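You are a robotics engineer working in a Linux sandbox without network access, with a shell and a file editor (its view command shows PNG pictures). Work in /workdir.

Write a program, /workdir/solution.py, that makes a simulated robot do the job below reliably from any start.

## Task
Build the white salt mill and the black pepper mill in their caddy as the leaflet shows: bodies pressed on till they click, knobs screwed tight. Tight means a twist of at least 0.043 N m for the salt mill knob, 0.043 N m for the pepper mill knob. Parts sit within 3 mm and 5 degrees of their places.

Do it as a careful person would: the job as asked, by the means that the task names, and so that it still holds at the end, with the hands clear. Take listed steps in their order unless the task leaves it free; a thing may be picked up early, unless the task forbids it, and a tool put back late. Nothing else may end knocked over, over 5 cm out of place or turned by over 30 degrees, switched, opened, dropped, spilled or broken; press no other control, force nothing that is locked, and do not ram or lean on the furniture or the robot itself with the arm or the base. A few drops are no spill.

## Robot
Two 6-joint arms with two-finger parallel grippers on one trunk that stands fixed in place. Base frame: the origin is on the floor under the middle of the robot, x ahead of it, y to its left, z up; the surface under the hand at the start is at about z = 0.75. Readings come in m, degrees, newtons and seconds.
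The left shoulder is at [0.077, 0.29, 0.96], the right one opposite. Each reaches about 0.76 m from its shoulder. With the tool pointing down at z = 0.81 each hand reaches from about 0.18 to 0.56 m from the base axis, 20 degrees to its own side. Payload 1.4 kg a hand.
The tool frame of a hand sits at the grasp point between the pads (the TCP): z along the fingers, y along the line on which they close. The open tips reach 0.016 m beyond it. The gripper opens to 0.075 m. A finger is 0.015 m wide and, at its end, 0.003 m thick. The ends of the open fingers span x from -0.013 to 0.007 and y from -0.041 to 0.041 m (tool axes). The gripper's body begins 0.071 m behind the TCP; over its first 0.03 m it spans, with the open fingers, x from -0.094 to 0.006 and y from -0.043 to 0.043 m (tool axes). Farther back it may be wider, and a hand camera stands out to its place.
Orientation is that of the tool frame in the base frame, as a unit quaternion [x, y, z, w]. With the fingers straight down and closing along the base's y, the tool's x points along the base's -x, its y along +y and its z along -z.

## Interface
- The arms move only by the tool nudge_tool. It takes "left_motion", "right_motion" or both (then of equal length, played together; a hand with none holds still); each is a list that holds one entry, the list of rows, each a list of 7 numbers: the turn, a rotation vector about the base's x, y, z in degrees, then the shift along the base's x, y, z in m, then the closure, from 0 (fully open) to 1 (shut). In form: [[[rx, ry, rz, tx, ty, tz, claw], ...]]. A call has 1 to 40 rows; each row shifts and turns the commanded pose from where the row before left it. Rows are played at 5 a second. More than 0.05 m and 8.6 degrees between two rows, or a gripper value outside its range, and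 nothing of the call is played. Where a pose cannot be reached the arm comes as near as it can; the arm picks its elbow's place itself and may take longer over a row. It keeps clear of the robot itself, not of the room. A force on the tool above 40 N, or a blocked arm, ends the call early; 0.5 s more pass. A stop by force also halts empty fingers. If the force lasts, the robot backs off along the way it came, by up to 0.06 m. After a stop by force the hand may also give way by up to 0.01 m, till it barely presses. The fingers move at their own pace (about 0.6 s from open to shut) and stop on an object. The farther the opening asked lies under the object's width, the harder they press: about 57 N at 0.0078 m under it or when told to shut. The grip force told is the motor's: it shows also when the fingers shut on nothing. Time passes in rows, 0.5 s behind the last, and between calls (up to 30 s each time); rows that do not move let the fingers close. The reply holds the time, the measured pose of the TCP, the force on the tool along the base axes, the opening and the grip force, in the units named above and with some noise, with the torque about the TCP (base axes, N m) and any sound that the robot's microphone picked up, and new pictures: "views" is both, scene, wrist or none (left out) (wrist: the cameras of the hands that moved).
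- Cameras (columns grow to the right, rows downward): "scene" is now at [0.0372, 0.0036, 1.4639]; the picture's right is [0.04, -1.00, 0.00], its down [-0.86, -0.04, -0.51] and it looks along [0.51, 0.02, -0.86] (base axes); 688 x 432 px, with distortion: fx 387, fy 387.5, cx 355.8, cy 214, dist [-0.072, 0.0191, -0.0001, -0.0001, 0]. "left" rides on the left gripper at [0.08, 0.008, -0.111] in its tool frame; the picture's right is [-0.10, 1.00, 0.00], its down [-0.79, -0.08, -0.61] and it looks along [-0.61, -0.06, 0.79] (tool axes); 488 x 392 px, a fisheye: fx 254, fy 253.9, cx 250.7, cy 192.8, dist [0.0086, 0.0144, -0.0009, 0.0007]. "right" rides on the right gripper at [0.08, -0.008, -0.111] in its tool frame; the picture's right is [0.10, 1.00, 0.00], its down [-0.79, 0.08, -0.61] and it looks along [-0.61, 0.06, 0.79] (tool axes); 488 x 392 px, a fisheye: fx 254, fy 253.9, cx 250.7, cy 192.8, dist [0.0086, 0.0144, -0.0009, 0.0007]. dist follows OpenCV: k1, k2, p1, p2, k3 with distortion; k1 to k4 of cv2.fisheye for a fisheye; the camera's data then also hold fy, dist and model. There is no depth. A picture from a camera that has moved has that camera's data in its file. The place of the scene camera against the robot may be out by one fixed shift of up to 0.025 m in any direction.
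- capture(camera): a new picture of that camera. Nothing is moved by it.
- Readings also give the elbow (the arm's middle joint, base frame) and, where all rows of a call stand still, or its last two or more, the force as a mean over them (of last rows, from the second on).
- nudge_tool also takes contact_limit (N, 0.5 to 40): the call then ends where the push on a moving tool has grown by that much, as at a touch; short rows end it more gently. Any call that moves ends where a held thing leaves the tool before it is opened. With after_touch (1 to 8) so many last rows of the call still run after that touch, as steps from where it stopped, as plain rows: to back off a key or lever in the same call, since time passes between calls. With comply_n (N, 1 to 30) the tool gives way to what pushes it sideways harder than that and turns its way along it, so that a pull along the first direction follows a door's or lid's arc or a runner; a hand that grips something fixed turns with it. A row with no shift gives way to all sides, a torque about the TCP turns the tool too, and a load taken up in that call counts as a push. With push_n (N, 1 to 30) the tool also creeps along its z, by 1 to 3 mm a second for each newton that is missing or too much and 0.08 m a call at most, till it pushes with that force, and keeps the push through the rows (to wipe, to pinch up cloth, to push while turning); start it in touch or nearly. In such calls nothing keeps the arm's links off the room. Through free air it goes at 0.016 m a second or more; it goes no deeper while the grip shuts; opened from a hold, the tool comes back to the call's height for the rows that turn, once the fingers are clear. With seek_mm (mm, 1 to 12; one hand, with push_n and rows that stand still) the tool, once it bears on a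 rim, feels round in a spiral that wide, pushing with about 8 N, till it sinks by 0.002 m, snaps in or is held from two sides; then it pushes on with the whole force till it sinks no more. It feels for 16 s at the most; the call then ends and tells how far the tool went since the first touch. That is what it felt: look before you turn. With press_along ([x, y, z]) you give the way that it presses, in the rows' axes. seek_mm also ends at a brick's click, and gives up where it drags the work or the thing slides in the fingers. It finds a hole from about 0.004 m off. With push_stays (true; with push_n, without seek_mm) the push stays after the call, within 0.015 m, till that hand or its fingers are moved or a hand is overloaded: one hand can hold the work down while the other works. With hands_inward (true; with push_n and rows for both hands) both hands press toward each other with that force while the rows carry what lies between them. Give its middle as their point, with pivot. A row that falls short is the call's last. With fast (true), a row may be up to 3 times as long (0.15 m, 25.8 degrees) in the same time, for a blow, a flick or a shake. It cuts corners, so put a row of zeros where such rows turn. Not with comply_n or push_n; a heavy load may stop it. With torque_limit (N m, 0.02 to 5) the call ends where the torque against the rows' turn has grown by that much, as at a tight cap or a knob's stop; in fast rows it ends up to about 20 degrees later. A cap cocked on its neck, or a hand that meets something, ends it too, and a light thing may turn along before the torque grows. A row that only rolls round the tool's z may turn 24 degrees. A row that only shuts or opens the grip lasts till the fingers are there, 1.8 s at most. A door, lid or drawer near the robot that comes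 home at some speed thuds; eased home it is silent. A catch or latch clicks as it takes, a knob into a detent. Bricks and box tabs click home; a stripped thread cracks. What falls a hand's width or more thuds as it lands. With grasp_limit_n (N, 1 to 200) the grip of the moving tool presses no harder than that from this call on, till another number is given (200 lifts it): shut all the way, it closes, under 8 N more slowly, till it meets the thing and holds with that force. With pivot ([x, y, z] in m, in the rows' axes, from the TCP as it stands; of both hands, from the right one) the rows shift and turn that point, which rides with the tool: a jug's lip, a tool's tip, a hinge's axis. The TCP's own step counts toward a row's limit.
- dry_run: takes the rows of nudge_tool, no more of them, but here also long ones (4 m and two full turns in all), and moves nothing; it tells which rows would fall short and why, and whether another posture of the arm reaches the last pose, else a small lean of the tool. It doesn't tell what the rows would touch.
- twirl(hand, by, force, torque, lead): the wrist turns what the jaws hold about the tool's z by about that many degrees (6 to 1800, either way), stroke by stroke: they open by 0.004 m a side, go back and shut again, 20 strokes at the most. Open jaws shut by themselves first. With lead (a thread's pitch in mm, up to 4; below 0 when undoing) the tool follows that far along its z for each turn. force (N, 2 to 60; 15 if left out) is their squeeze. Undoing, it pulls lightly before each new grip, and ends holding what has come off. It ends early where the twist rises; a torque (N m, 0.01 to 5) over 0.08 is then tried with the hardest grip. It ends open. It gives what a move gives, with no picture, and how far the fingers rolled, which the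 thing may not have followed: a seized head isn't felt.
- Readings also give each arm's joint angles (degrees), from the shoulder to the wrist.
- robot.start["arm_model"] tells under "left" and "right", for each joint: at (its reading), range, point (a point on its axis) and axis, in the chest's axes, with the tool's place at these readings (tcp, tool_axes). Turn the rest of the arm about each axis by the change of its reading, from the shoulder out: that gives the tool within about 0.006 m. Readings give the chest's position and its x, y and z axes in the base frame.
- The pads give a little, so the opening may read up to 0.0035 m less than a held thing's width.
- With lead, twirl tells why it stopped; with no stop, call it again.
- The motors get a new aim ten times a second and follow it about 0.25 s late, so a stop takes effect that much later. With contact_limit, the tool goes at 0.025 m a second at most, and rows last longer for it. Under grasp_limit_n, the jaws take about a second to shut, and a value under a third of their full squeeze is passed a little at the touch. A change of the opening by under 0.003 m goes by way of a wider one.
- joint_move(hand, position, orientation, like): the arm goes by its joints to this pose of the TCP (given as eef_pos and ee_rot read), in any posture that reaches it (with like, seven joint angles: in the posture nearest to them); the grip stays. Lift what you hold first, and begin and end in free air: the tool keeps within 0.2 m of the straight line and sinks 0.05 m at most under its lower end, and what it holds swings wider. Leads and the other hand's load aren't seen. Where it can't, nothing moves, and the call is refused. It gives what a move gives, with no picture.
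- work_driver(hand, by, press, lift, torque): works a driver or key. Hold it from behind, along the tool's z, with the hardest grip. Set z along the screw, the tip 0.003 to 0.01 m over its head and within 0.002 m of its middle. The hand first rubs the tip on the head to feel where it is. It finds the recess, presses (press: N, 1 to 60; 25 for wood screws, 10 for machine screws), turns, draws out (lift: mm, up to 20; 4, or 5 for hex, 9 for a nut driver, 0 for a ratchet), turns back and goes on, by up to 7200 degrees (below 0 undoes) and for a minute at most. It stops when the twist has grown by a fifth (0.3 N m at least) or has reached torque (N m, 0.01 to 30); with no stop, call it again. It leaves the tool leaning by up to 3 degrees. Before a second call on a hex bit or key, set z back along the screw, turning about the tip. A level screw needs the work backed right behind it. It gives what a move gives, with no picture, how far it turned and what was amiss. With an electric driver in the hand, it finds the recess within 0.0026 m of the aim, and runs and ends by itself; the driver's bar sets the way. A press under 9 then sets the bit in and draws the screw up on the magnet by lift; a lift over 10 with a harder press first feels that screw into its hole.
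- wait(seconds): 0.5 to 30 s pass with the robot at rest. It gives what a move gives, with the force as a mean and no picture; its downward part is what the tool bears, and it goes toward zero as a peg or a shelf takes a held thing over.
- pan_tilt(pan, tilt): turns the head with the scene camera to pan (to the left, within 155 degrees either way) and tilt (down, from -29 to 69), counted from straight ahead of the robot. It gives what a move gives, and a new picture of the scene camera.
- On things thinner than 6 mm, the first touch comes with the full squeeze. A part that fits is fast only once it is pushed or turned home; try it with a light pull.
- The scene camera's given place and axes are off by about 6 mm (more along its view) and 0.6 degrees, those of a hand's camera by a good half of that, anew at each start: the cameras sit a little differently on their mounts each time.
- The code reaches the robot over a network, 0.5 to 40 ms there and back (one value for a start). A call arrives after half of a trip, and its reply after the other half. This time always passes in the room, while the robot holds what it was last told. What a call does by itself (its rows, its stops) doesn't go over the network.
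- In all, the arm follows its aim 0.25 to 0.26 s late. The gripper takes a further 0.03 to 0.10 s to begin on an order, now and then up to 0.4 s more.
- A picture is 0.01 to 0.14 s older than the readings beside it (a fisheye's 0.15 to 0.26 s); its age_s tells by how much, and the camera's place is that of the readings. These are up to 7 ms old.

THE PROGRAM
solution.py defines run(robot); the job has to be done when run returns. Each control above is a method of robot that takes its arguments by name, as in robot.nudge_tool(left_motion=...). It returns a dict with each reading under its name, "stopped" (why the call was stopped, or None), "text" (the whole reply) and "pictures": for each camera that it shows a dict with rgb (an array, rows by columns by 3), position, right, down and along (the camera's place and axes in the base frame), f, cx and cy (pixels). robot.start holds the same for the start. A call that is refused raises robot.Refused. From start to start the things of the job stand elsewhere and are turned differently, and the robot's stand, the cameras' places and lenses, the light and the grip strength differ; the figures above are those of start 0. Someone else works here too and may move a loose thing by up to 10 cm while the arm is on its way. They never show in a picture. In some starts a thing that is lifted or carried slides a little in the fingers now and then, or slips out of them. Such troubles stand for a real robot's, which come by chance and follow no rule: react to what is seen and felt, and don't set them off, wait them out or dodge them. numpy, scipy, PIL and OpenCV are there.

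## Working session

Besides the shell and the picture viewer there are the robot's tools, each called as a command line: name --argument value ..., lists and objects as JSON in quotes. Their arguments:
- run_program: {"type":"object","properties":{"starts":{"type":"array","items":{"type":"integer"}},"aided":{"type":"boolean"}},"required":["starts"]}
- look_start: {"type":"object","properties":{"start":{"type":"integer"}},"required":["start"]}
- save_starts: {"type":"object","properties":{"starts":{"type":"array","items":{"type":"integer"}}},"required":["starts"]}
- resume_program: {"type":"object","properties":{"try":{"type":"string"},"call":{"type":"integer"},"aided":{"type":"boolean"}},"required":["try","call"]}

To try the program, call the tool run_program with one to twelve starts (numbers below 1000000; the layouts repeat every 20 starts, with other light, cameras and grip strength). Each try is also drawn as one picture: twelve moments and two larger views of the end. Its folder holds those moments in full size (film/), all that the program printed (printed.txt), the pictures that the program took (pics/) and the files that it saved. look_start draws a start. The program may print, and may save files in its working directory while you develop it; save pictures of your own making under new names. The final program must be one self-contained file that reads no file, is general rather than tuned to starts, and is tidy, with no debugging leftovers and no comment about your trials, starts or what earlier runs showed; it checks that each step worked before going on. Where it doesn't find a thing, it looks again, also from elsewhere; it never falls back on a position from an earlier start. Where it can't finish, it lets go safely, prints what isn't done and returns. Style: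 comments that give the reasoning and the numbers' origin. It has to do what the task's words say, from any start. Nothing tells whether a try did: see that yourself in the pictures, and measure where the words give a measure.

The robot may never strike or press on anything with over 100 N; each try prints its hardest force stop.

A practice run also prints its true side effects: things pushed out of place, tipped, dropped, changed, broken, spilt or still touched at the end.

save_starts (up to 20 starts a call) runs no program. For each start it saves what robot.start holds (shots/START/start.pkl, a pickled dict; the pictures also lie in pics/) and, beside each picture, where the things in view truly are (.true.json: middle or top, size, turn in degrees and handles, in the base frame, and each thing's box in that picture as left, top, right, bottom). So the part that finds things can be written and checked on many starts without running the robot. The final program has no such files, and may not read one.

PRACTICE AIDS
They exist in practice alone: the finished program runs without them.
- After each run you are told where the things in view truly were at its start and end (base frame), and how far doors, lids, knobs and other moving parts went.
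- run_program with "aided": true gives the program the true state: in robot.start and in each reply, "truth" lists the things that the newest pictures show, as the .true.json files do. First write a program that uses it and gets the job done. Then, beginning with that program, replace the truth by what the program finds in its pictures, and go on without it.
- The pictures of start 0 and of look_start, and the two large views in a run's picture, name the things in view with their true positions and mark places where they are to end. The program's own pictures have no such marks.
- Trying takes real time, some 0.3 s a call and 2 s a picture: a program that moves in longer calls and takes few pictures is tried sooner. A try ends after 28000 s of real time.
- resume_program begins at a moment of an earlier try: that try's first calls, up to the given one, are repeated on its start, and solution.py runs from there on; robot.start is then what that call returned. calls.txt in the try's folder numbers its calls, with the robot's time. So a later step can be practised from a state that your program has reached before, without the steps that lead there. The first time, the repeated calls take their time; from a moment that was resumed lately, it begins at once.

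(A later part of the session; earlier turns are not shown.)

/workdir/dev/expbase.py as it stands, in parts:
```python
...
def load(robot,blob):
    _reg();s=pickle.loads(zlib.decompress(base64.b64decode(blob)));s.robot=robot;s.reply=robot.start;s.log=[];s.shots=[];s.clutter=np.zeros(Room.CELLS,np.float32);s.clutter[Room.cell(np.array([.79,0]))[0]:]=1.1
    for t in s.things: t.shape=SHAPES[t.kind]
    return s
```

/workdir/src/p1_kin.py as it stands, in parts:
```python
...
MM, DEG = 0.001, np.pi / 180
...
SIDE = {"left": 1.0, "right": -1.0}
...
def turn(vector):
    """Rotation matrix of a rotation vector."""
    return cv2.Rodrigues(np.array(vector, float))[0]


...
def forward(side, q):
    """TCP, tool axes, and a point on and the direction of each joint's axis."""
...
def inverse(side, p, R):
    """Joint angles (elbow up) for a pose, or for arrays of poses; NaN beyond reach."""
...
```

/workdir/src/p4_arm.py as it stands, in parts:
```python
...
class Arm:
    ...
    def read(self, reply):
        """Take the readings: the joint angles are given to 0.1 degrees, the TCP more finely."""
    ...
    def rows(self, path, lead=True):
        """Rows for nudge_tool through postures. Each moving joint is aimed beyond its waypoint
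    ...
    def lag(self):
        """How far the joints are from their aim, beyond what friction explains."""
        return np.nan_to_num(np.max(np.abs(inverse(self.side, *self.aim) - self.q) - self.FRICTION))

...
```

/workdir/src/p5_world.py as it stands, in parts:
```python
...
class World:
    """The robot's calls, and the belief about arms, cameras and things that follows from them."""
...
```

```bash
cd /workdir; cat runs/010_start4/printed.txt | cut -c1-180 | sed -n 8,110p
```

```text
MARK begun 10 30.1
plan pepper foot right lean 0 cost 0.0 [ 7.5 45. ]
 look 11 r [-3. -0. -0.] [-0.3  0.1  0.2] lag-0.0 pfo:78
    pepper foot true [ 384. -246.  759.] tilt 0 yaw -7.0 | err [-0.  -0.2  0.5] tilt 0.0 
 look 12 r [-0.  -0.4  0. ] [-0.1 -0.  -0.1] lag0.3 pfo:81
    pepper foot true [ 384. -246.  759.] tilt 0 yaw -7.0 | err [-0.  -0.2  0.5] tilt 0.0 
  steer 1 [-0.9  0.2 -0.7]
 look 15 r [ 0.2 -0.8 -0.7] [ 0.1 -0.  -0.2] lag0.5 pfo:76
    pepper foot true [ 385. -246.  792.] tilt 0 yaw -7.0 | err [-0.8  0.1 -1.4] tilt 0.2 
 look 16 r [-0.9 -0.6 -1.4] [-0.3 -0.1  0.1] lag0.1 pfo:82
    pepper foot true [312. -11. 806.] tilt 0 yaw 31.0 | err [-0.5  0.1 -1.3] tilt 0.2 
 look 17 r [ 0.6  0.3 -0.6] [ 0.  -0.2 -0. ] lag0.0 pfo:72
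    pepper foot true [313. -13. 781.] tilt 0 yaw 30.0 | err [-0.  -0.5 -1.3] tilt 0.3 
  steer 0 [-0.5 -0.   0.2]
 look 20 r [ 0.3  0.3 -1. ] [ 0.  -0.1 -0.1] lag0.3 pfo:76 skn:42
    pepper foot true [313. -14. 770.] tilt 0 yaw 30.0 | err [-0.3 -0.2 -0.3] tilt 0.0 
  well [313.5 -13.4 760.4]
plan salt foot left lean 20 cost 0.2 [ 45. 315.]
 look 22 l [-3.2  0.5  1.3] [-0.2 -0.2 -0. ] lag0.6 sfo:85
    salt foot true [504. 216. 759.] tilt 0 yaw 128.0 | err [-0.5  0.1  0.5] tilt 0.0 
 look 23 l [ 0.8 -1.4 -0.1] [-0.  -0.1 -0.1] lag0.2 sfo:82
    salt foot true [504. 216. 759.] tilt 0 yaw 128.0 | err [-0.5  0.1  0.5] tilt 0.0 
  steer 2 [-1.1  0.3 -0.4]
 look 27 l [ 0.6  2.3 -0.1] [ 0.1 -0.1  0.4] lag0.4 sfo:82
    salt foot true [502. 217. 792.] tilt 0 yaw 128.0 | err [-0.5  0.3  0.2] tilt 0.2 
 look 28 l [ 1.4  1.  -2.7] [ 0.4 -0.1  0.1] lag0.6 sfo:76
    salt foot true [397. -15. 803.] tilt 1 yaw 37.0 | err [-0.4  0.2 -1.3] tilt 0.9 
 look 29 l [-0.9 -0.6 -0.9] [ 0.1  0.  -0.2] lag0.3 sfo:88
    salt foot true [397. -16. 780.] tilt 1 yaw 37.0 | err [-0.2  0.  -0.8] tilt 0.5 
  steer 1 [-0.7  0.4 -1.2]
 look 33 l [-0.6 -0.2 -0.3] [-0.   0.1 -0.1] lag0.4 sfo:86
    salt foot true [399. -18. 770.] tilt 0 yaw 37.0 | err [-0.2  0.4 -0.3] tilt 0.0 
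  well [399.4 -17.5 760.4]
MARK feet 33 83.4
plan pepper shaft right lean 35 cost 0.3 [67.5 45. ]
 look 36 r [0.6 0.4 2.7] [ 0.2 -0.1 -0.1] lag1.4 psh:84
    pepper shaft true [528.  57. 819.] tilt 0 yaw -87.0 | err [-0.   0.5  0. ] tilt 0.0 
 look 37 r [-0.6  2.3  1.3] [ 0.1 -0.1  0.3] lag0.5 cca:21 psh:86
    pepper shaft true [528.  57. 819.] tilt 0 yaw -87.0 | err [0.  0.5 0. ] tilt 0.0 
  steer 1 [-1.2 -0.3 -0.6]
 look 41 r [ 0.3 -1.8 -1.8] [-0.2  0.2 -0.2] lag1.2 cca:20 psh:87
    pepper shaft true [527.  56. 843.] tilt 1 yaw -88.0 | err [-0.1  0.8  0. ] tilt 2.3 
 look 42 r [ 0.1 -0.4 -1.3] [0.1 0.  0.1] lag0.5 psh:86
    pepper shaft true [311. -14. 867.] tilt 0 yaw -117.0 | err [ 0.1 -0.8 -0.1] tilt 0.7 
 look 43 r [-0.3  0.4 -0.1] [ 0.  -0.   0.1] lag0.6 psh:78
    pepper shaft true [310. -15. 843.] tilt 1 yaw -132.0 | err [ 0.3 -0.4 -0.2] tilt 1.2 
    lag  [-0.3  0.3  0.6 -1.1 -0.  -0.1] [ 1.7 -1.2 -2.7]
  steer 4 [-1.8 -0.9 -1.6]
  over (0, 0) [-2.4 -1.4 15.3]
   >> 48 None ['the right tool went since the first touch: [-0.0005, -0.0009, -0.0015]']
    moved [ 5.1  7.  -4.9] aim was [4.9 2.9 7.1] force [-1.1 -0.9  5.8] t 134.0
    dry every row is in reach
 look 50 r [0.2 0.2 0.3] [ 0.2 -0.1 -0. ] lag-0.3 psh:76
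    pepper shaft true [317.  -8. 839.] tilt 5 yaw -135.0 | err [-0.4 -0.1 -0.3] tilt 4.6 
    loosen pepper foot [1.  1.  0.9]
  in [ 6.   9.2 11.3] [37.1 -0.  62.2] [160.4 -36.1 -51.9]
    lag  [-0.1 -2.1 -1.4  2.   0.  -0. ] [ 3.6  3.3 16.9]
 look 53 r [-0.8  1.  -0.1] [0.2 0.1 0.2] lag1.7 pfo:44 psh:77
    pepper shaft true [319.  -6. 844.] tilt 1 yaw -134.0 | err [-0.6 -0.3 -0.8] tilt 0.6 
    loosen pepper foot [-1.1 -1.9  4.8]
    lag  [-0.5 -0.7 -0.1  2.2 -0.   0.2] [-1.9 -7.3  1.5]
  steer 4 [ 2.8  6.  -4.7]
  over (2, 0) [ 5.4  7.1 12.5]
   >> 58 None ['the right tool went since the first touch: [0.0003, -0.0001, -0.0016]']
    moved [-1.6  2.4 -9.3] aim was [-0.7 -9.5  8.4] force [-1.1 -0.1  5.5] t 161.7
 look 59 r [0.5 0.4 0.3] [ 0.2 -0.  -0.1] lag-0.2 pfo:43 psh:77
    pepper shaft true [318.  -7. 837.] tilt 3 yaw -134.0 | err [-0.1 -0.2 -0.4] tilt 2.2 
    loosen pepper foot [ 1.2  0.9 -3.8]
  in [5.2 9.1 8. ] [37.4 -0.1 61.6] [160.  -36.  -52.8]
    lag  [ 0.1 -0.6 -2.3 -1.4  0.8  0.1] [11.9 17.6 18.4]
 look 62 r [0.1 0.2 0.7] [ 0.1  0.1 -0.2] lag1.6 pfo:44 psh:80
    pepper shaft true [308. -22. 843.] tilt 2 yaw -136.0 | err [0.  0.6 0.7] tilt 2.2 
    loosen salt foot [-0.9 -1.2  0.6]
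    loosen pepper foot [-12.1 -19.9   6.9]
    lag  [ 0.1  1.2 -1.6 -2.1  0.5 -0. ] [ 8.9 13.5  4. ]
  steer 4 [ -5.7 -10.   -8.3]
  over (0, 3) [-6.6 -9.6  8.5]
   >> 67 None ['the right tool went since the first touch: [-0.0008, -0.0014, -0.0003]']
    moved [-2.2 -0.1 -1. ] aim was [10.  13.5 11.6] force [-0.6 -0.3  5.8] t 187.5
 look 68 r [0.6 0.3 1.1] [ 0.2 -0.  -0.2] lag-0.2 pfo:40 psh:77
    pepper shaft true [296. -42. 844.] tilt 2 yaw -136.0 | err [-0.4 -0.   0.6] tilt 1.5 
    loosen pepper foot [ -9.8 -18.1   0.1]
  in [5.2 9.7 9. ] [37.5 -0.1 61.6] [160. -36. -53.]
    lag  [-0.1 -2.4 -1.3 -3.1  0.   0. ] [17.2 18.4 25.2]
 look 71 r [-0.4 -0.   0.1] [-0.1  0.1 -0. ] lag3.3 pfo:26 psh:77
    pepper shaft true [276. -64. 840.] tilt 4 yaw -134.0 | err [ 0.1  0.3 -0.2] tilt 5.3 
    loosen pepper foot [-16. -19. -12.]
    lag  [-0.8 -2.  -0.  -3.8  0.3  0.1] [16.  11.3 16.8]
  steer 4 [-2.1  0.4 -2. ]
  over (0, 0) [-3.1 -0.4 14.9]
   >> 76 None ['the right tool went since the first touch: [0.001, -0.0038, -0.0012]']
    moved [-0.1 -3.2 -1.1] aim was [ 4.3 -2.3  3.9] force [-0.3 -0.6  6.1] t 213.6
 look 77 r [0.3 0.1 0.5] [ 0.1  0.1 -0.2] lag-0.3 pfo:36 psh:78
    pepper shaft true [275. -74. 838.] tilt 1 yaw -135.0 | err [-1.1  0.3 -0.1] tilt 1.2 
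    loosen pepper foot [  2.  -11.1  -1.2]
  in [-5.4  7.7 15.3] [37.7 -0.1 61.5] [159.8 -36.  -53.4]
MARK pepper shaft in 77 214.6
 look 79 r [-0.  -0.6 -0.1] [-0.2  0.1 -0.2] lag0.7 pfo:47 psh:87
    pepper shaft true [270. -70. 837.] tilt 5 yaw -135.0 | err [-1.6 -0.2  1.1] tilt 5.7 
    pepper foot true [278. -82. 765.] tilt 13 yaw 39.0 | err [-0.4 -0.3 -0.4] tilt 0.0 
   >> 81 None ['heard: thud, thud']
 look 81 r [-0.2 -0.   0.1] [-0.   0.2 -0.2] lag1.9 pfo:39 psh:17
    pepper shaft true [ 182. -310.    7.] tilt 94 yaw -35.0 | err [ 87.3 240.6 830.4] tilt 5.7 
```

```bash
cd /workdir; export OMP_NUM_THREADS=1; cat > tmp/fric.py <<'E'
exec(open('/workdir/dev/lib.py').read())
def data(run):
    L=pickle.load(open(f'runs/{run}/log.pkl','rb'));w=World(type('R',(),dict(start=L[0])));out=[];ok={h:True for h in SIDE}
    for i,r in enumerate(L[1:],1):
        for h,a in w.arms.items():
            q0=a.q.copy();a.read(r);rows=r['args'].get(h+'_motion')
            if not rows: continue
            p,R=a.aim;Q=[inverse(a.side,p,R)]
            for row in rows[0]: p=p+row[3:6];R=turn(np.array(row[:3])*DEG)@R;Q.append(inverse(a.side,p,R))
            a.aim=p,R
            if r['stopped'] or 'out of reach' in r['text']: a.aim=a.read_pose;continue
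            if 'push_n' in r['args']: ok[h]=False
            if not ok[h]: continue
            P,_,pts,ax=forward(a.side,a.q);J=np.c_[np.cross(ax,P-pts),ax]
            Q=np.array(Q);d=np.diff(Q,axis=0);way=np.array([np.sign(x[np.abs(x)>.1*DEG][-1]) if (np.abs(x)>.1*DEG).any() else 0 for x in d.T])
            out.append(dict(i=i,h=h,lag=(Q[-1]-a.q)/DEG,tau=J@np.r_[a.force,a.moment],load=a.loads,moved=(a.q-q0)/DEG,way=way,n=len(d),still=int((np.abs(d).max(1)<1e-9).sum()),mean=h+'_mean force' in r,F=a.force,q=a.q/DEG))
    return out
if __name__=='__main__':
  for run in('007_start4','008_start0','010_start4'):
    D=data(run);A=lambda k:np.array([d[k] for d in D]);lag,tau,load,moved,way=map(A,('lag','tau','load','moved','way'))
    print(run,len(D))
    for j in range(6):
        k=np.abs(lag).max(1)<4;c=np.linalg.lstsq(np.c_[tau[k,j],np.ones(k.sum()),load[k,j]],lag[k,j],rcond=None)[0];res=lag[k,j]-np.c_[tau[k,j],np.ones(k.sum()),load[k,j]]@c
        print(' J%d lag = %.2f*tau %+.2f %+.2f*load  res %.2f  sd lag %.2f sd tau %.2f load %.1f..%.1f'%(j+1,*c,res.std(),lag[k,j].std(),tau[k,j].std(),load[:,j].min(),load[:,j].max()),end=' | ')
        k=(np.abs(moved[:,j])>.8)&(np.sign(moved[:,j])==way[:,j])&(np.abs(lag).max(1)<4);X=np.c_[way[k,j],way[k,j]*np.abs(load[k,j]),np.ones(k.sum()),load[k,j]];c=np.linalg.lstsq(X,lag[k,j],rcond=1e-6)[0]
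        print('f0 %.2f f1 %.3f b %.2f bl %.3f res %.2f n %d'%(*c,(lag[k,j]-X@c).std(),k.sum()))
E
python3 tmp/fric.py
```

```text
007_start4 104
 J1 lag = -0.47*tau +0.09 +0.00*load  res 0.22  sd lag 0.24 sd tau 0.19 load 0.0..0.0 | f0 0.29 f1 0.000 b 0.12 bl 0.000 res 0.24 n 21
 J2 lag = -0.77*tau -0.66 +0.06*load  res 0.73  sd lag 1.01 sd tau 0.86 load 2.2..12.6 | f0 0.67 f1 0.013 b 0.09 bl -0.014 res 0.41 n 31
 J3 lag = -0.59*tau +0.38 -0.05*load  res 0.58  sd lag 0.74 sd tau 0.77 load 3.7..5.5 | f0 -0.19 f1 0.085 b -0.26 bl 0.044 res 0.65 n 39
 J4 lag = -0.16*tau -0.47 +0.12*load  res 0.84  sd lag 0.85 sd tau 0.54 load -0.2..0.6 | f0 0.52 f1 -0.028 b 0.03 bl -0.225 res 0.44 n 46
 J5 lag = -1.20*tau -0.12 -5.81*load  res 0.34  sd lag 0.37 sd tau 0.09 load -0.1..0.1 | f0 0.43 f1 -1.441 b -0.03 bl -2.684 res 0.08 n 12
 J6 lag = -3.26*tau -0.08 +9.05*load  res 0.29  sd lag 0.33 sd tau 0.05 load -0.0..0.0 | f0 0.52 f1 -78.203 b -0.14 bl 54.339 res 0.33 n 21
008_start0 166
 J1 lag = -0.09*tau +0.04 +0.00*load  res 0.28  sd lag 0.28 sd tau 0.47 load 0.0..0.0 | f0 0.18 f1 0.000 b -0.01 bl 0.000 res 0.23 n 109
 J2 lag = -0.64*tau -0.36 +0.02*load  res 0.73  sd lag 0.79 sd tau 0.43 load 2.2..12.8 | f0 0.20 f1 0.066 b -0.17 bl -0.010 res 0.38 n 111
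 J3 lag = -0.42*tau -0.33 +0.15*load  res 0.58  sd lag 0.65 sd tau 0.65 load 3.5..6.1 | f0 -0.07 f1 0.097 b 0.11 bl 0.017 res 0.44 n 103
 J4 lag = 0.02*tau -0.31 -0.41*load  res 0.78  sd lag 0.81 sd tau 0.47 load -0.4..1.4 | f0 0.62 f1 -0.288 b -0.24 bl -0.559 res 0.55 n 110
 J5 lag = -0.94*tau -0.09 -0.31*load  res 0.42  sd lag 0.46 sd tau 0.17 load -0.6..0.1 | f0 0.46 f1 -0.627 b -0.10 bl -0.778 res 0.25 n 71
 J6 lag = -1.45*tau -0.04 +0.44*load  res 0.50  sd lag 0.51 sd tau 0.07 load -0.0..0.1 | f0 0.33 f1 -3.545 b -0.06 bl -5.181 res 0.47 n 71
010_start4 59
 J1 lag = -0.79*tau +0.00 +0.00*load  res 0.23  sd lag 0.26 sd tau 0.17 load 0.0..0.0 | f0 0.23 f1 0.000 b 0.07 bl 0.000 res 0.21 n 19
 J2 lag = -0.89*tau -1.03 +0.12*load  res 0.72  sd lag 0.91 sd tau 0.54 load 2.2..13.0 | f0 0.28 f1 0.050 b -0.18 bl 0.006 res 0.27 n 29
 J3 lag = -0.50*tau +0.15 -0.02*load  res 0.58  sd lag 0.68 sd tau 0.70 load 3.7..5.6 | f0 3.20 f1 -0.610 b -0.61 bl 0.094 res 0.53 n 35
 J4 lag = -0.13*tau -0.06 -0.89*load  res 0.66  sd lag 0.72 sd tau 0.51 load -0.2..0.8 | f0 0.55 f1 0.218 b 0.07 bl -0.277 res 0.37 n 37
 J5 lag = -0.24*tau -0.12 -1.86*load  res 0.32  sd lag 0.35 sd tau 0.09 load -0.2..0.1 | f0 0.35 f1 4.252 b -0.11 bl 1.750 res 0.12 n 13
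 J6 lag = -3.33*tau +0.05 -56.94*load  res 0.31  sd lag 0.37 sd tau 0.06 load -0.0..0.0 | f0 0.40 f1 70.738 b -0.04 bl -64.897 res 0.22 n 18
```

```bash
cd /workdir && ls && wc -l src/*.py dev/*.py && cat build.sh && cat src/p1_kin.py
```

```text
build.sh
cam.py
dev
kin.py
mont.py
pics
runs
shots
show.py
solution.py
src
start0
tmp
zoom.py
  120 src/p1_kin.py
  158 src/p2_shapes.py
  304 src/p3_view.py
  137 src/p4_arm.py
   72 src/p5_world.py
  159 src/p6_plan.py
   89 src/p7_hands.py
   75 dev/ba.py
   62 dev/base0.py
   37 dev/exp1.py
   27 dev/exp2.py
   26 dev/exp3.py
   30 dev/exp4.py
   88 dev/expbase.py
   25 dev/lib.py
   41 dev/mock.py
   27 dev/replay3.py
  133 dev/vis0.py
 1610 total
#!/bin/bash
# usage: build.sh extra files...
cat src/p[0-9]*.py "$@" > solution.py
from collections import namedtuple
from functools import lru_cache

import cv2
import numpy as np
from scipy.interpolate import PchipInterpolator
from scipy.spatial.transform import Rotation

MM, DEG = 0.001, np.pi / 180
UP = np.array([0.0, 0.0, 1.0])
TABLE = 0.75
SIDE = {"left": 1.0, "right": -1.0}


# ---------------------------------------------------------------- geometry

def unit(v):
    return v / np.maximum(np.linalg.norm(v, axis=-1, keepdims=True), 1e-12)


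def skew(v):
    return np.array([[0, -v[2], v[1]], [v[2], 0, -v[0]], [-v[1], v[0], 0]])


def turn(vector):
    """Rotation matrix of a rotation vector."""
    return cv2.Rodrigues(np.array(vector, float))[0]


def turn_vector(R):
    return Rotation.from_matrix(R).as_rotvec()


def turn_onto(a, b):
    """The least rotation that lays the unit vector a on b."""
    axis = np.cross(a, b)
    return turn(unit(axis) * np.arctan2(np.linalg.norm(axis), a @ b))


def rx(a):
    return turn([a, 0, 0])


def ry(a):
    return turn([0, a, 0])


def rz(a):
    return turn([0, 0, a])


def wrap(angle, period=2 * np.pi):
    return (angle + period / 2) % period - period / 2


# ---------------------------------------------------------------- the arm's chain

# Link lengths and joint ranges are those of robot.start["arm_model"]. Joint vectors here hold
# the six moving joints: swing, shoulder, elbow, wrist pitch, wrist yaw and roll.
UPPER_ARM, FOREARM, WRIST, HAND, CRANK = 0.264, (0.245, 0.06), 0.074, 0.1663, 0.044
LOWEST = np.array([-148, -88, -88, -178, -88, -118]) * DEG
HIGHEST = np.array([148, 118, 85, -2, 88, 118]) * DEG
DOWN = np.diag([-1.0, 1.0, -1.0])


def shoulder(side):
    return np.array([0.06, 0.3 * side, 0.96])


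def attitude(heading, lean):
    """Tool axes with the fingers down, their tips swung toward the heading by lean."""
    return rz(heading) @ ry(-lean) @ DOWN


def forward(side, q):
    """TCP, tool axes, and a point on and the direction of each joint's axis."""
    swing = rz(q[0])
    upper, fore, wrist = (swing @ ry(a) for a in np.cumsum(q[1:4]))
    hand = wrist @ rx(q[4])
    links = [shoulder(side), swing[:, 0] * 0.02, upper[:, 2] * UPPER_ARM,
             fore @ [FOREARM[0], 0, FOREARM[1]], -wrist[:, 2] * WRIST, np.zeros(3)]
    points = np.cumsum(links, axis=0)
    axes = np.array([UP, swing[:, 1], swing[:, 1], swing[:, 1], wrist[:, 0], hand[:, 2]])
    R = hand @ rz(q[5]) @ DOWN
    return points[5] + R @ [CRANK, 0, HAND], R, points, axes


def inverse(side, p, R):
    """Joint angles (elbow up) for a pose, or for arrays of poses; NaN beyond reach."""
    w = p - CRANK * R[..., 0] - HAND * R[..., 2] - shoulder(side)
    swing = np.arctan2(w[..., 1], w[..., 0])
    c, s = np.cos(swing)[..., None], np.sin(swing)[..., None]
    M = R @ DOWN
    ahead, across = c * M[..., 0, :] + s * M[..., 1, :], c * M[..., 1, :] - s * M[..., 0, :]
    pitch = np.arctan2(ahead[..., 2], M[..., 2, 2])
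    u = np.hypot(w[..., 0], w[..., 1]) - 0.02 + WRIST * np.sin(pitch)
    v = w[..., 2] + WRIST * np.cos(pitch)
    fore = np.hypot(*FOREARM)
    c = (u * u + v * v - UPPER_ARM ** 2 - fore ** 2) / (2 * UPPER_ARM * fore)
    bend = np.arccos(np.where(np.abs(c) < 1, c, np.nan))
    lift = np.arctan2(u, v) - np.arctan2(fore * np.sin(bend), UPPER_ARM + fore * c)
    elbow = bend - np.arctan2(*FOREARM)
    return np.stack([swing, lift, elbow, pitch - lift - elbow, -np.arcsin(np.clip(across[..., 2], -1, 1)),
                     np.arctan2(across[..., 0], across[..., 1])], axis=-1)


def leeway(q):
    """How far the joints are from their stops; a nearly straight elbow counts as a stop."""
    room = np.minimum(q - np.maximum(LOWEST, [-9, -9, -64 * DEG, -9, -9, -9]), HIGHEST - q).min(axis=-1)
    return np.nan_to_num(room, nan=-1.0)


def weight_torques(p, R, points, axes):
    """Torque of gravity on each joint (N m), with rough link masses: only its trend matters."""
    middles = np.array([*((points[1:4] + points[2:5]) / 2), points[4] + R @ [0, 0, 0.03],
                        points[4] + R @ [0.01, 0, 0.08]])
    pull = -9.81 * np.array([1.4, 1.0, 0.45, 0.35, 0.7])[:, None] * UP
    moments = np.einsum("jkx,jx->jk", np.cross(middles - points[:, None], pull), axes)
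    return np.triu(moments, -1).sum(axis=1)
```

```bash
cd /workdir && cat src/p2_shapes.py
```

```text
# ---------------------------------------------------------------- shapes

ANGLES = np.linspace(0, 2 * np.pi, 128, endpoint=False)
OUTWARD = np.c_[np.cos(ANGLES), np.sin(ANGLES), 0 * ANGLES]
ROUND = np.cross(UP, OUTWARD)


def circle(radius, z, centre=(0, 0), hole=False):
    """Rows of edge points: place, direction along the edge, direction out of the material."""
    return np.c_[OUTWARD * radius + [*centre, z], ROUND, -OUTWARD if hole else OUTWARD]


def line(a, b, out):
    n = max(2, int(np.linalg.norm(b - a) / MM))
    return np.c_[a + (b - a) * ((np.arange(n) + 0.5) / n)[:, None], np.tile(np.r_[unit(b - a), out], (n, 1))]


class Turned:
    """A turned part, from (radius, height) points in mm: smooth walls, sharp rims and its bore."""

    def __init__(self, walls, rims=(), holes=(), bore=((0, 0),)):
        self.walls = []
        for wall in walls:
            wall = np.array(wall) * MM
            along = np.r_[0, np.cumsum(np.linalg.norm(np.diff(wall, axis=0), axis=1))]
            curve = PchipInterpolator(along, wall)
            s = np.linspace(0, along[-1], max(3, int(along[-1] / (0.7 * MM))))
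            self.walls.append(np.c_[curve(s), unit(curve(s, 1))[:, ::-1] * [1, -1]])
        self.profile, self.bore = np.vstack(self.walls)[:, :2], np.array(bore) * MM
        self.radius, self.height = self.profile.max(axis=0)
        self.rims = [circle(r * MM, z * MM) for r, z in rims] + [circle(r * MM, z * MM, hole=True) for r, z in holes]

    def radius_at(self, z):
        return np.interp(z, self.profile[:, 1], self.profile[:, 0])

    def inside(self, X, skin=0.2 * MM):
        r, z = np.hypot(X[..., 0], X[..., 1]), X[..., 2]
        bore = np.interp(z, self.bore[:, 1], self.bore[:, 0])
        return (z > skin) & (z < self.height - skin) & (r < self.radius_at(z) - skin) & (r > bore + skin)

    def cloud(self):
        """Points on the surface, for keeping it clear of other things."""
        z = np.linspace(0, self.height, int(self.height / 0.012) + 2)
        return (OUTWARD[::10, None] * self.radius_at(z)[:, None] + UP * z[:, None]).reshape(-1, 3)

    def edges(self, eye):
        """The rims, and the points where the line of sight from eye grazes a wall."""
        rows = list(self.rims)
        far, bearing = np.hypot(eye[0], eye[1]) + 1e-9, np.arctan2(eye[1], eye[0])
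        for wall in self.walls:
            graze = wall[:, 0] - wall[:, 3] * (eye[2] - wall[:, 1]) / np.maximum(wall[:, 2], 1e-3)
            seen = np.abs(graze) < far
            spread = np.arccos(graze[seen] / far)
            gap = far * np.cos(ANGLES - bearing)[:, None] - graze
            j, i = np.nonzero(gap[:, :-1] * gap[:, 1:] < 0)
            share = (gap[j, i] / (gap[j, i] - gap[j, i + 1]))[:, None]
            w = np.vstack([wall[seen], wall[seen], wall[i] * (1 - share) + wall[i + 1] * share])
            a = np.r_[bearing + spread, bearing - spread, ANGLES[j]]
            out = np.c_[np.cos(a), np.sin(a), 0 * a]
            X, normal = out * w[:, :1] + UP * w[:, 1:2], out * w[:, 2:3] + UP * w[:, 3:4]
            rows.append(np.c_[X, unit(np.cross(normal, eye - X)), normal])
        return np.vstack(rows)


class Slab:
    """A block with round wells, in mm."""

    def __init__(self, size, wells=(), well_radius=0, well_depth=0):
        self.half, self.height = np.array(size[:2]) * MM / 2, size[2] * MM
        self.radius = np.hypot(*self.half)
        self.wells = np.reshape(wells, (-1, 2)) * MM
        self.well_radius, self.floor = well_radius * MM, self.height - well_depth * MM
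        corners = [np.r_[self.half * k, 0] for k in ((1, 1), (-1, 1), (-1, -1), (1, -1))]
        top, rows = UP * self.height, []
        for a, b in zip(corners, corners[1:] + corners[:1]):
            rows += [line(a, b, unit(a + b)), line(a + top, b + top, unit(a + b)), line(a, a + top, unit(a))]
        self.rows = np.vstack(rows + [circle(self.well_radius, self.height, w, hole=True) for w in self.wells])

    def inside(self, X, skin=0.2 * MM):
        solid = (np.abs(X[..., :2]) < self.half - skin).all(-1) & (X[..., 2] > skin) & (X[..., 2] < self.height - skin)
        for well in self.wells:
            solid &= (np.linalg.norm(X[..., :2] - well, axis=-1) > self.well_radius + skin) | (X[..., 2] < self.floor)
        return solid

    def edges(self, eye):
        return self.rows


SHAPES = {
    "foot": Turned([[(26, 1), (26, 12)], [(18.6, 12), (18.7, 17), (18, 19)]],
                   [(26, 1), (26, 12), (18, 19), (8, 14)], [(14.8, 19), (4.5, 14)], [(0, 13.3), (14.8, 13.4)]),
    "ring": Turned([[(13.9, 0), (13.9, 4)], [(18.5, 4), (18.5, 14)]],
                   [(13.9, 0), (18.5, 4), (18.5, 14)], [(11.5, 14)], [(11.5, 0)]),
    "knob": Turned([[(9.4, 0), (9.8, 4), (9.8, 10), (9.1, 14), (8.2, 15.6)], [(8.2, 15.6), (1, 17)]],
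                   [(9.4, 0), (8.2, 15.6)]),
    "spring": Turned([[(6.2, 0), (6.2, 16)]], [(6.2, 0.2), (6.2, 15.8)]),
    "head": Turned([[(13.6, 0), (13.6, 6)], [(23.3, 6), (23.8, 9), (24, 15), (22.8, 22), (20.4, 27.4)],
                    [(20.4, 27.4), (14, 31.5), (8, 34)]], [(13.6, 0), (23.3, 6), (20.4, 27.4)]),
    "body": Turned([[(26, 0), (26, 10), (25, 18), (22.5, 27), (20.7, 36), (20, 50), (20.8, 63), (22.8, 76), (23, 88)]],
                   [(26, 0), (23, 88)], [(14.5, 88)], [(14.5, 0)]),
    "shaft": Turned([[(3.4, 0), (3.4, 10)], [(11, 10.3), (6.5, 24)], [(2.8, 24), (2.8, 122)], [(2.3, 122), (2.3, 134)]],
                    [(11, 10.3), (6.5, 24), (2.3, 134)]),
    "caddy": Slab((168, 83.6, 16), [(-43, 4), (43, 4)], 27.7, 5.6),
    "holder": Slab((110, 48, 11.3)),
}

# For each part, in the leaflet's order and in mm: the height of its lower end over the foot's
# when it is home; the height of the fingertips on it; its width there; and how far over its
# seat it is let go and first lined up (ring, spring, body and head pass the shaft's tip).
Part = namedtuple("Part", "seat grip width low high")
PARTS = {kind: Part(*np.array(sizes) * MM) for kind, sizes in {
    "foot": (0, 4, 52, 2, 35), "shaft": (3.7, 58, 5, 0, 40), "ring": (15, 4.5, 37, 3, 135),
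    "spring": (27.7, 4, 12.5, 3, 122), "body": (12, 66, 46, -2, 138), "head": (94, 7.5, 48, 0, 58),
    "knob": (128, 3.5, 19.5, -2, 28)}.items()}

# A finger's outline as its own camera sees it, from the back edge round the tip to the outer
# edge: tool x, distance outward from the pad, tool z, in mm.
FINGER = np.array([(-32.3, 0, -21.6), (-6.5, 0, 14.1), (5.5, 0, 14.7), (6.8, 2.2, 13.6), (7.5, 6.6, -14.3),
                   (9.6, 20.6, -53.8)]) * MM
FINGER_ROOT = np.array([(-60, 0, -62), (10, 0, -66), (10, 23, -64), (10, 23, -72), (-60, 23, -72)]) * MM


def finger_points(outline, opening, side):
    return (outline + [0, opening / 2, 0]) * [1, side, 1]


class Fingers:
    """The edges of both fingers in the tool frame."""

    def __init__(self, opening):
        rows = []
        for side in (-1, 1):
            corners = finger_points(FINGER, opening, side)
            rows += [line(a, b, unit(a + b - 2 * corners.mean(axis=0))) for a, b in zip(corners, corners[1:])]
        self.rows = np.vstack(rows)

    def edges(self, eye):
        return self.rows


@lru_cache(64)
def hand_cloud(opening):
    """Points on the hand's surface in the tool frame: fingers, body, motor and camera."""
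    def box(x0, x1, y0, y1, z0, z1, gap):
        X = np.stack(np.meshgrid(*(np.linspace(a, b, int((b - a) / gap) + 2)
                                   for a, b in ((x0, x1), (y0, y1), (z0, z1)))), axis=-1).reshape(-1, 3)
        return X[((X == X.min(axis=0)) | (X == X.max(axis=0))).any(axis=1)]

    finger = []
    for z in (15, 9, 2, -6, -14, -24, -34, -44, -54, -64, -74):
        back, thick = np.interp(-z, (-15, 74), (-7, -70)), np.interp(-z, (-15, 14, 54, 74), (3, 7, 21, 23))
        finger.append(box(back, 8, 0, thick, z, z, 11))
    finger = np.unique(np.vstack(finger), axis=0) * MM
    rest = np.vstack([box(-94, 8, -43, 43, -101, -71, 13), box(-74, -14, -30, 30, -205, -110, 22),
                      box(66, 96, -22, 22, -135, -102, 16), box(10, 66, -8, 8, -150, -120, 20)]) * MM
    return np.vstack([finger_points(finger, opening, -1), finger_points(finger, opening, 1), rest])
```

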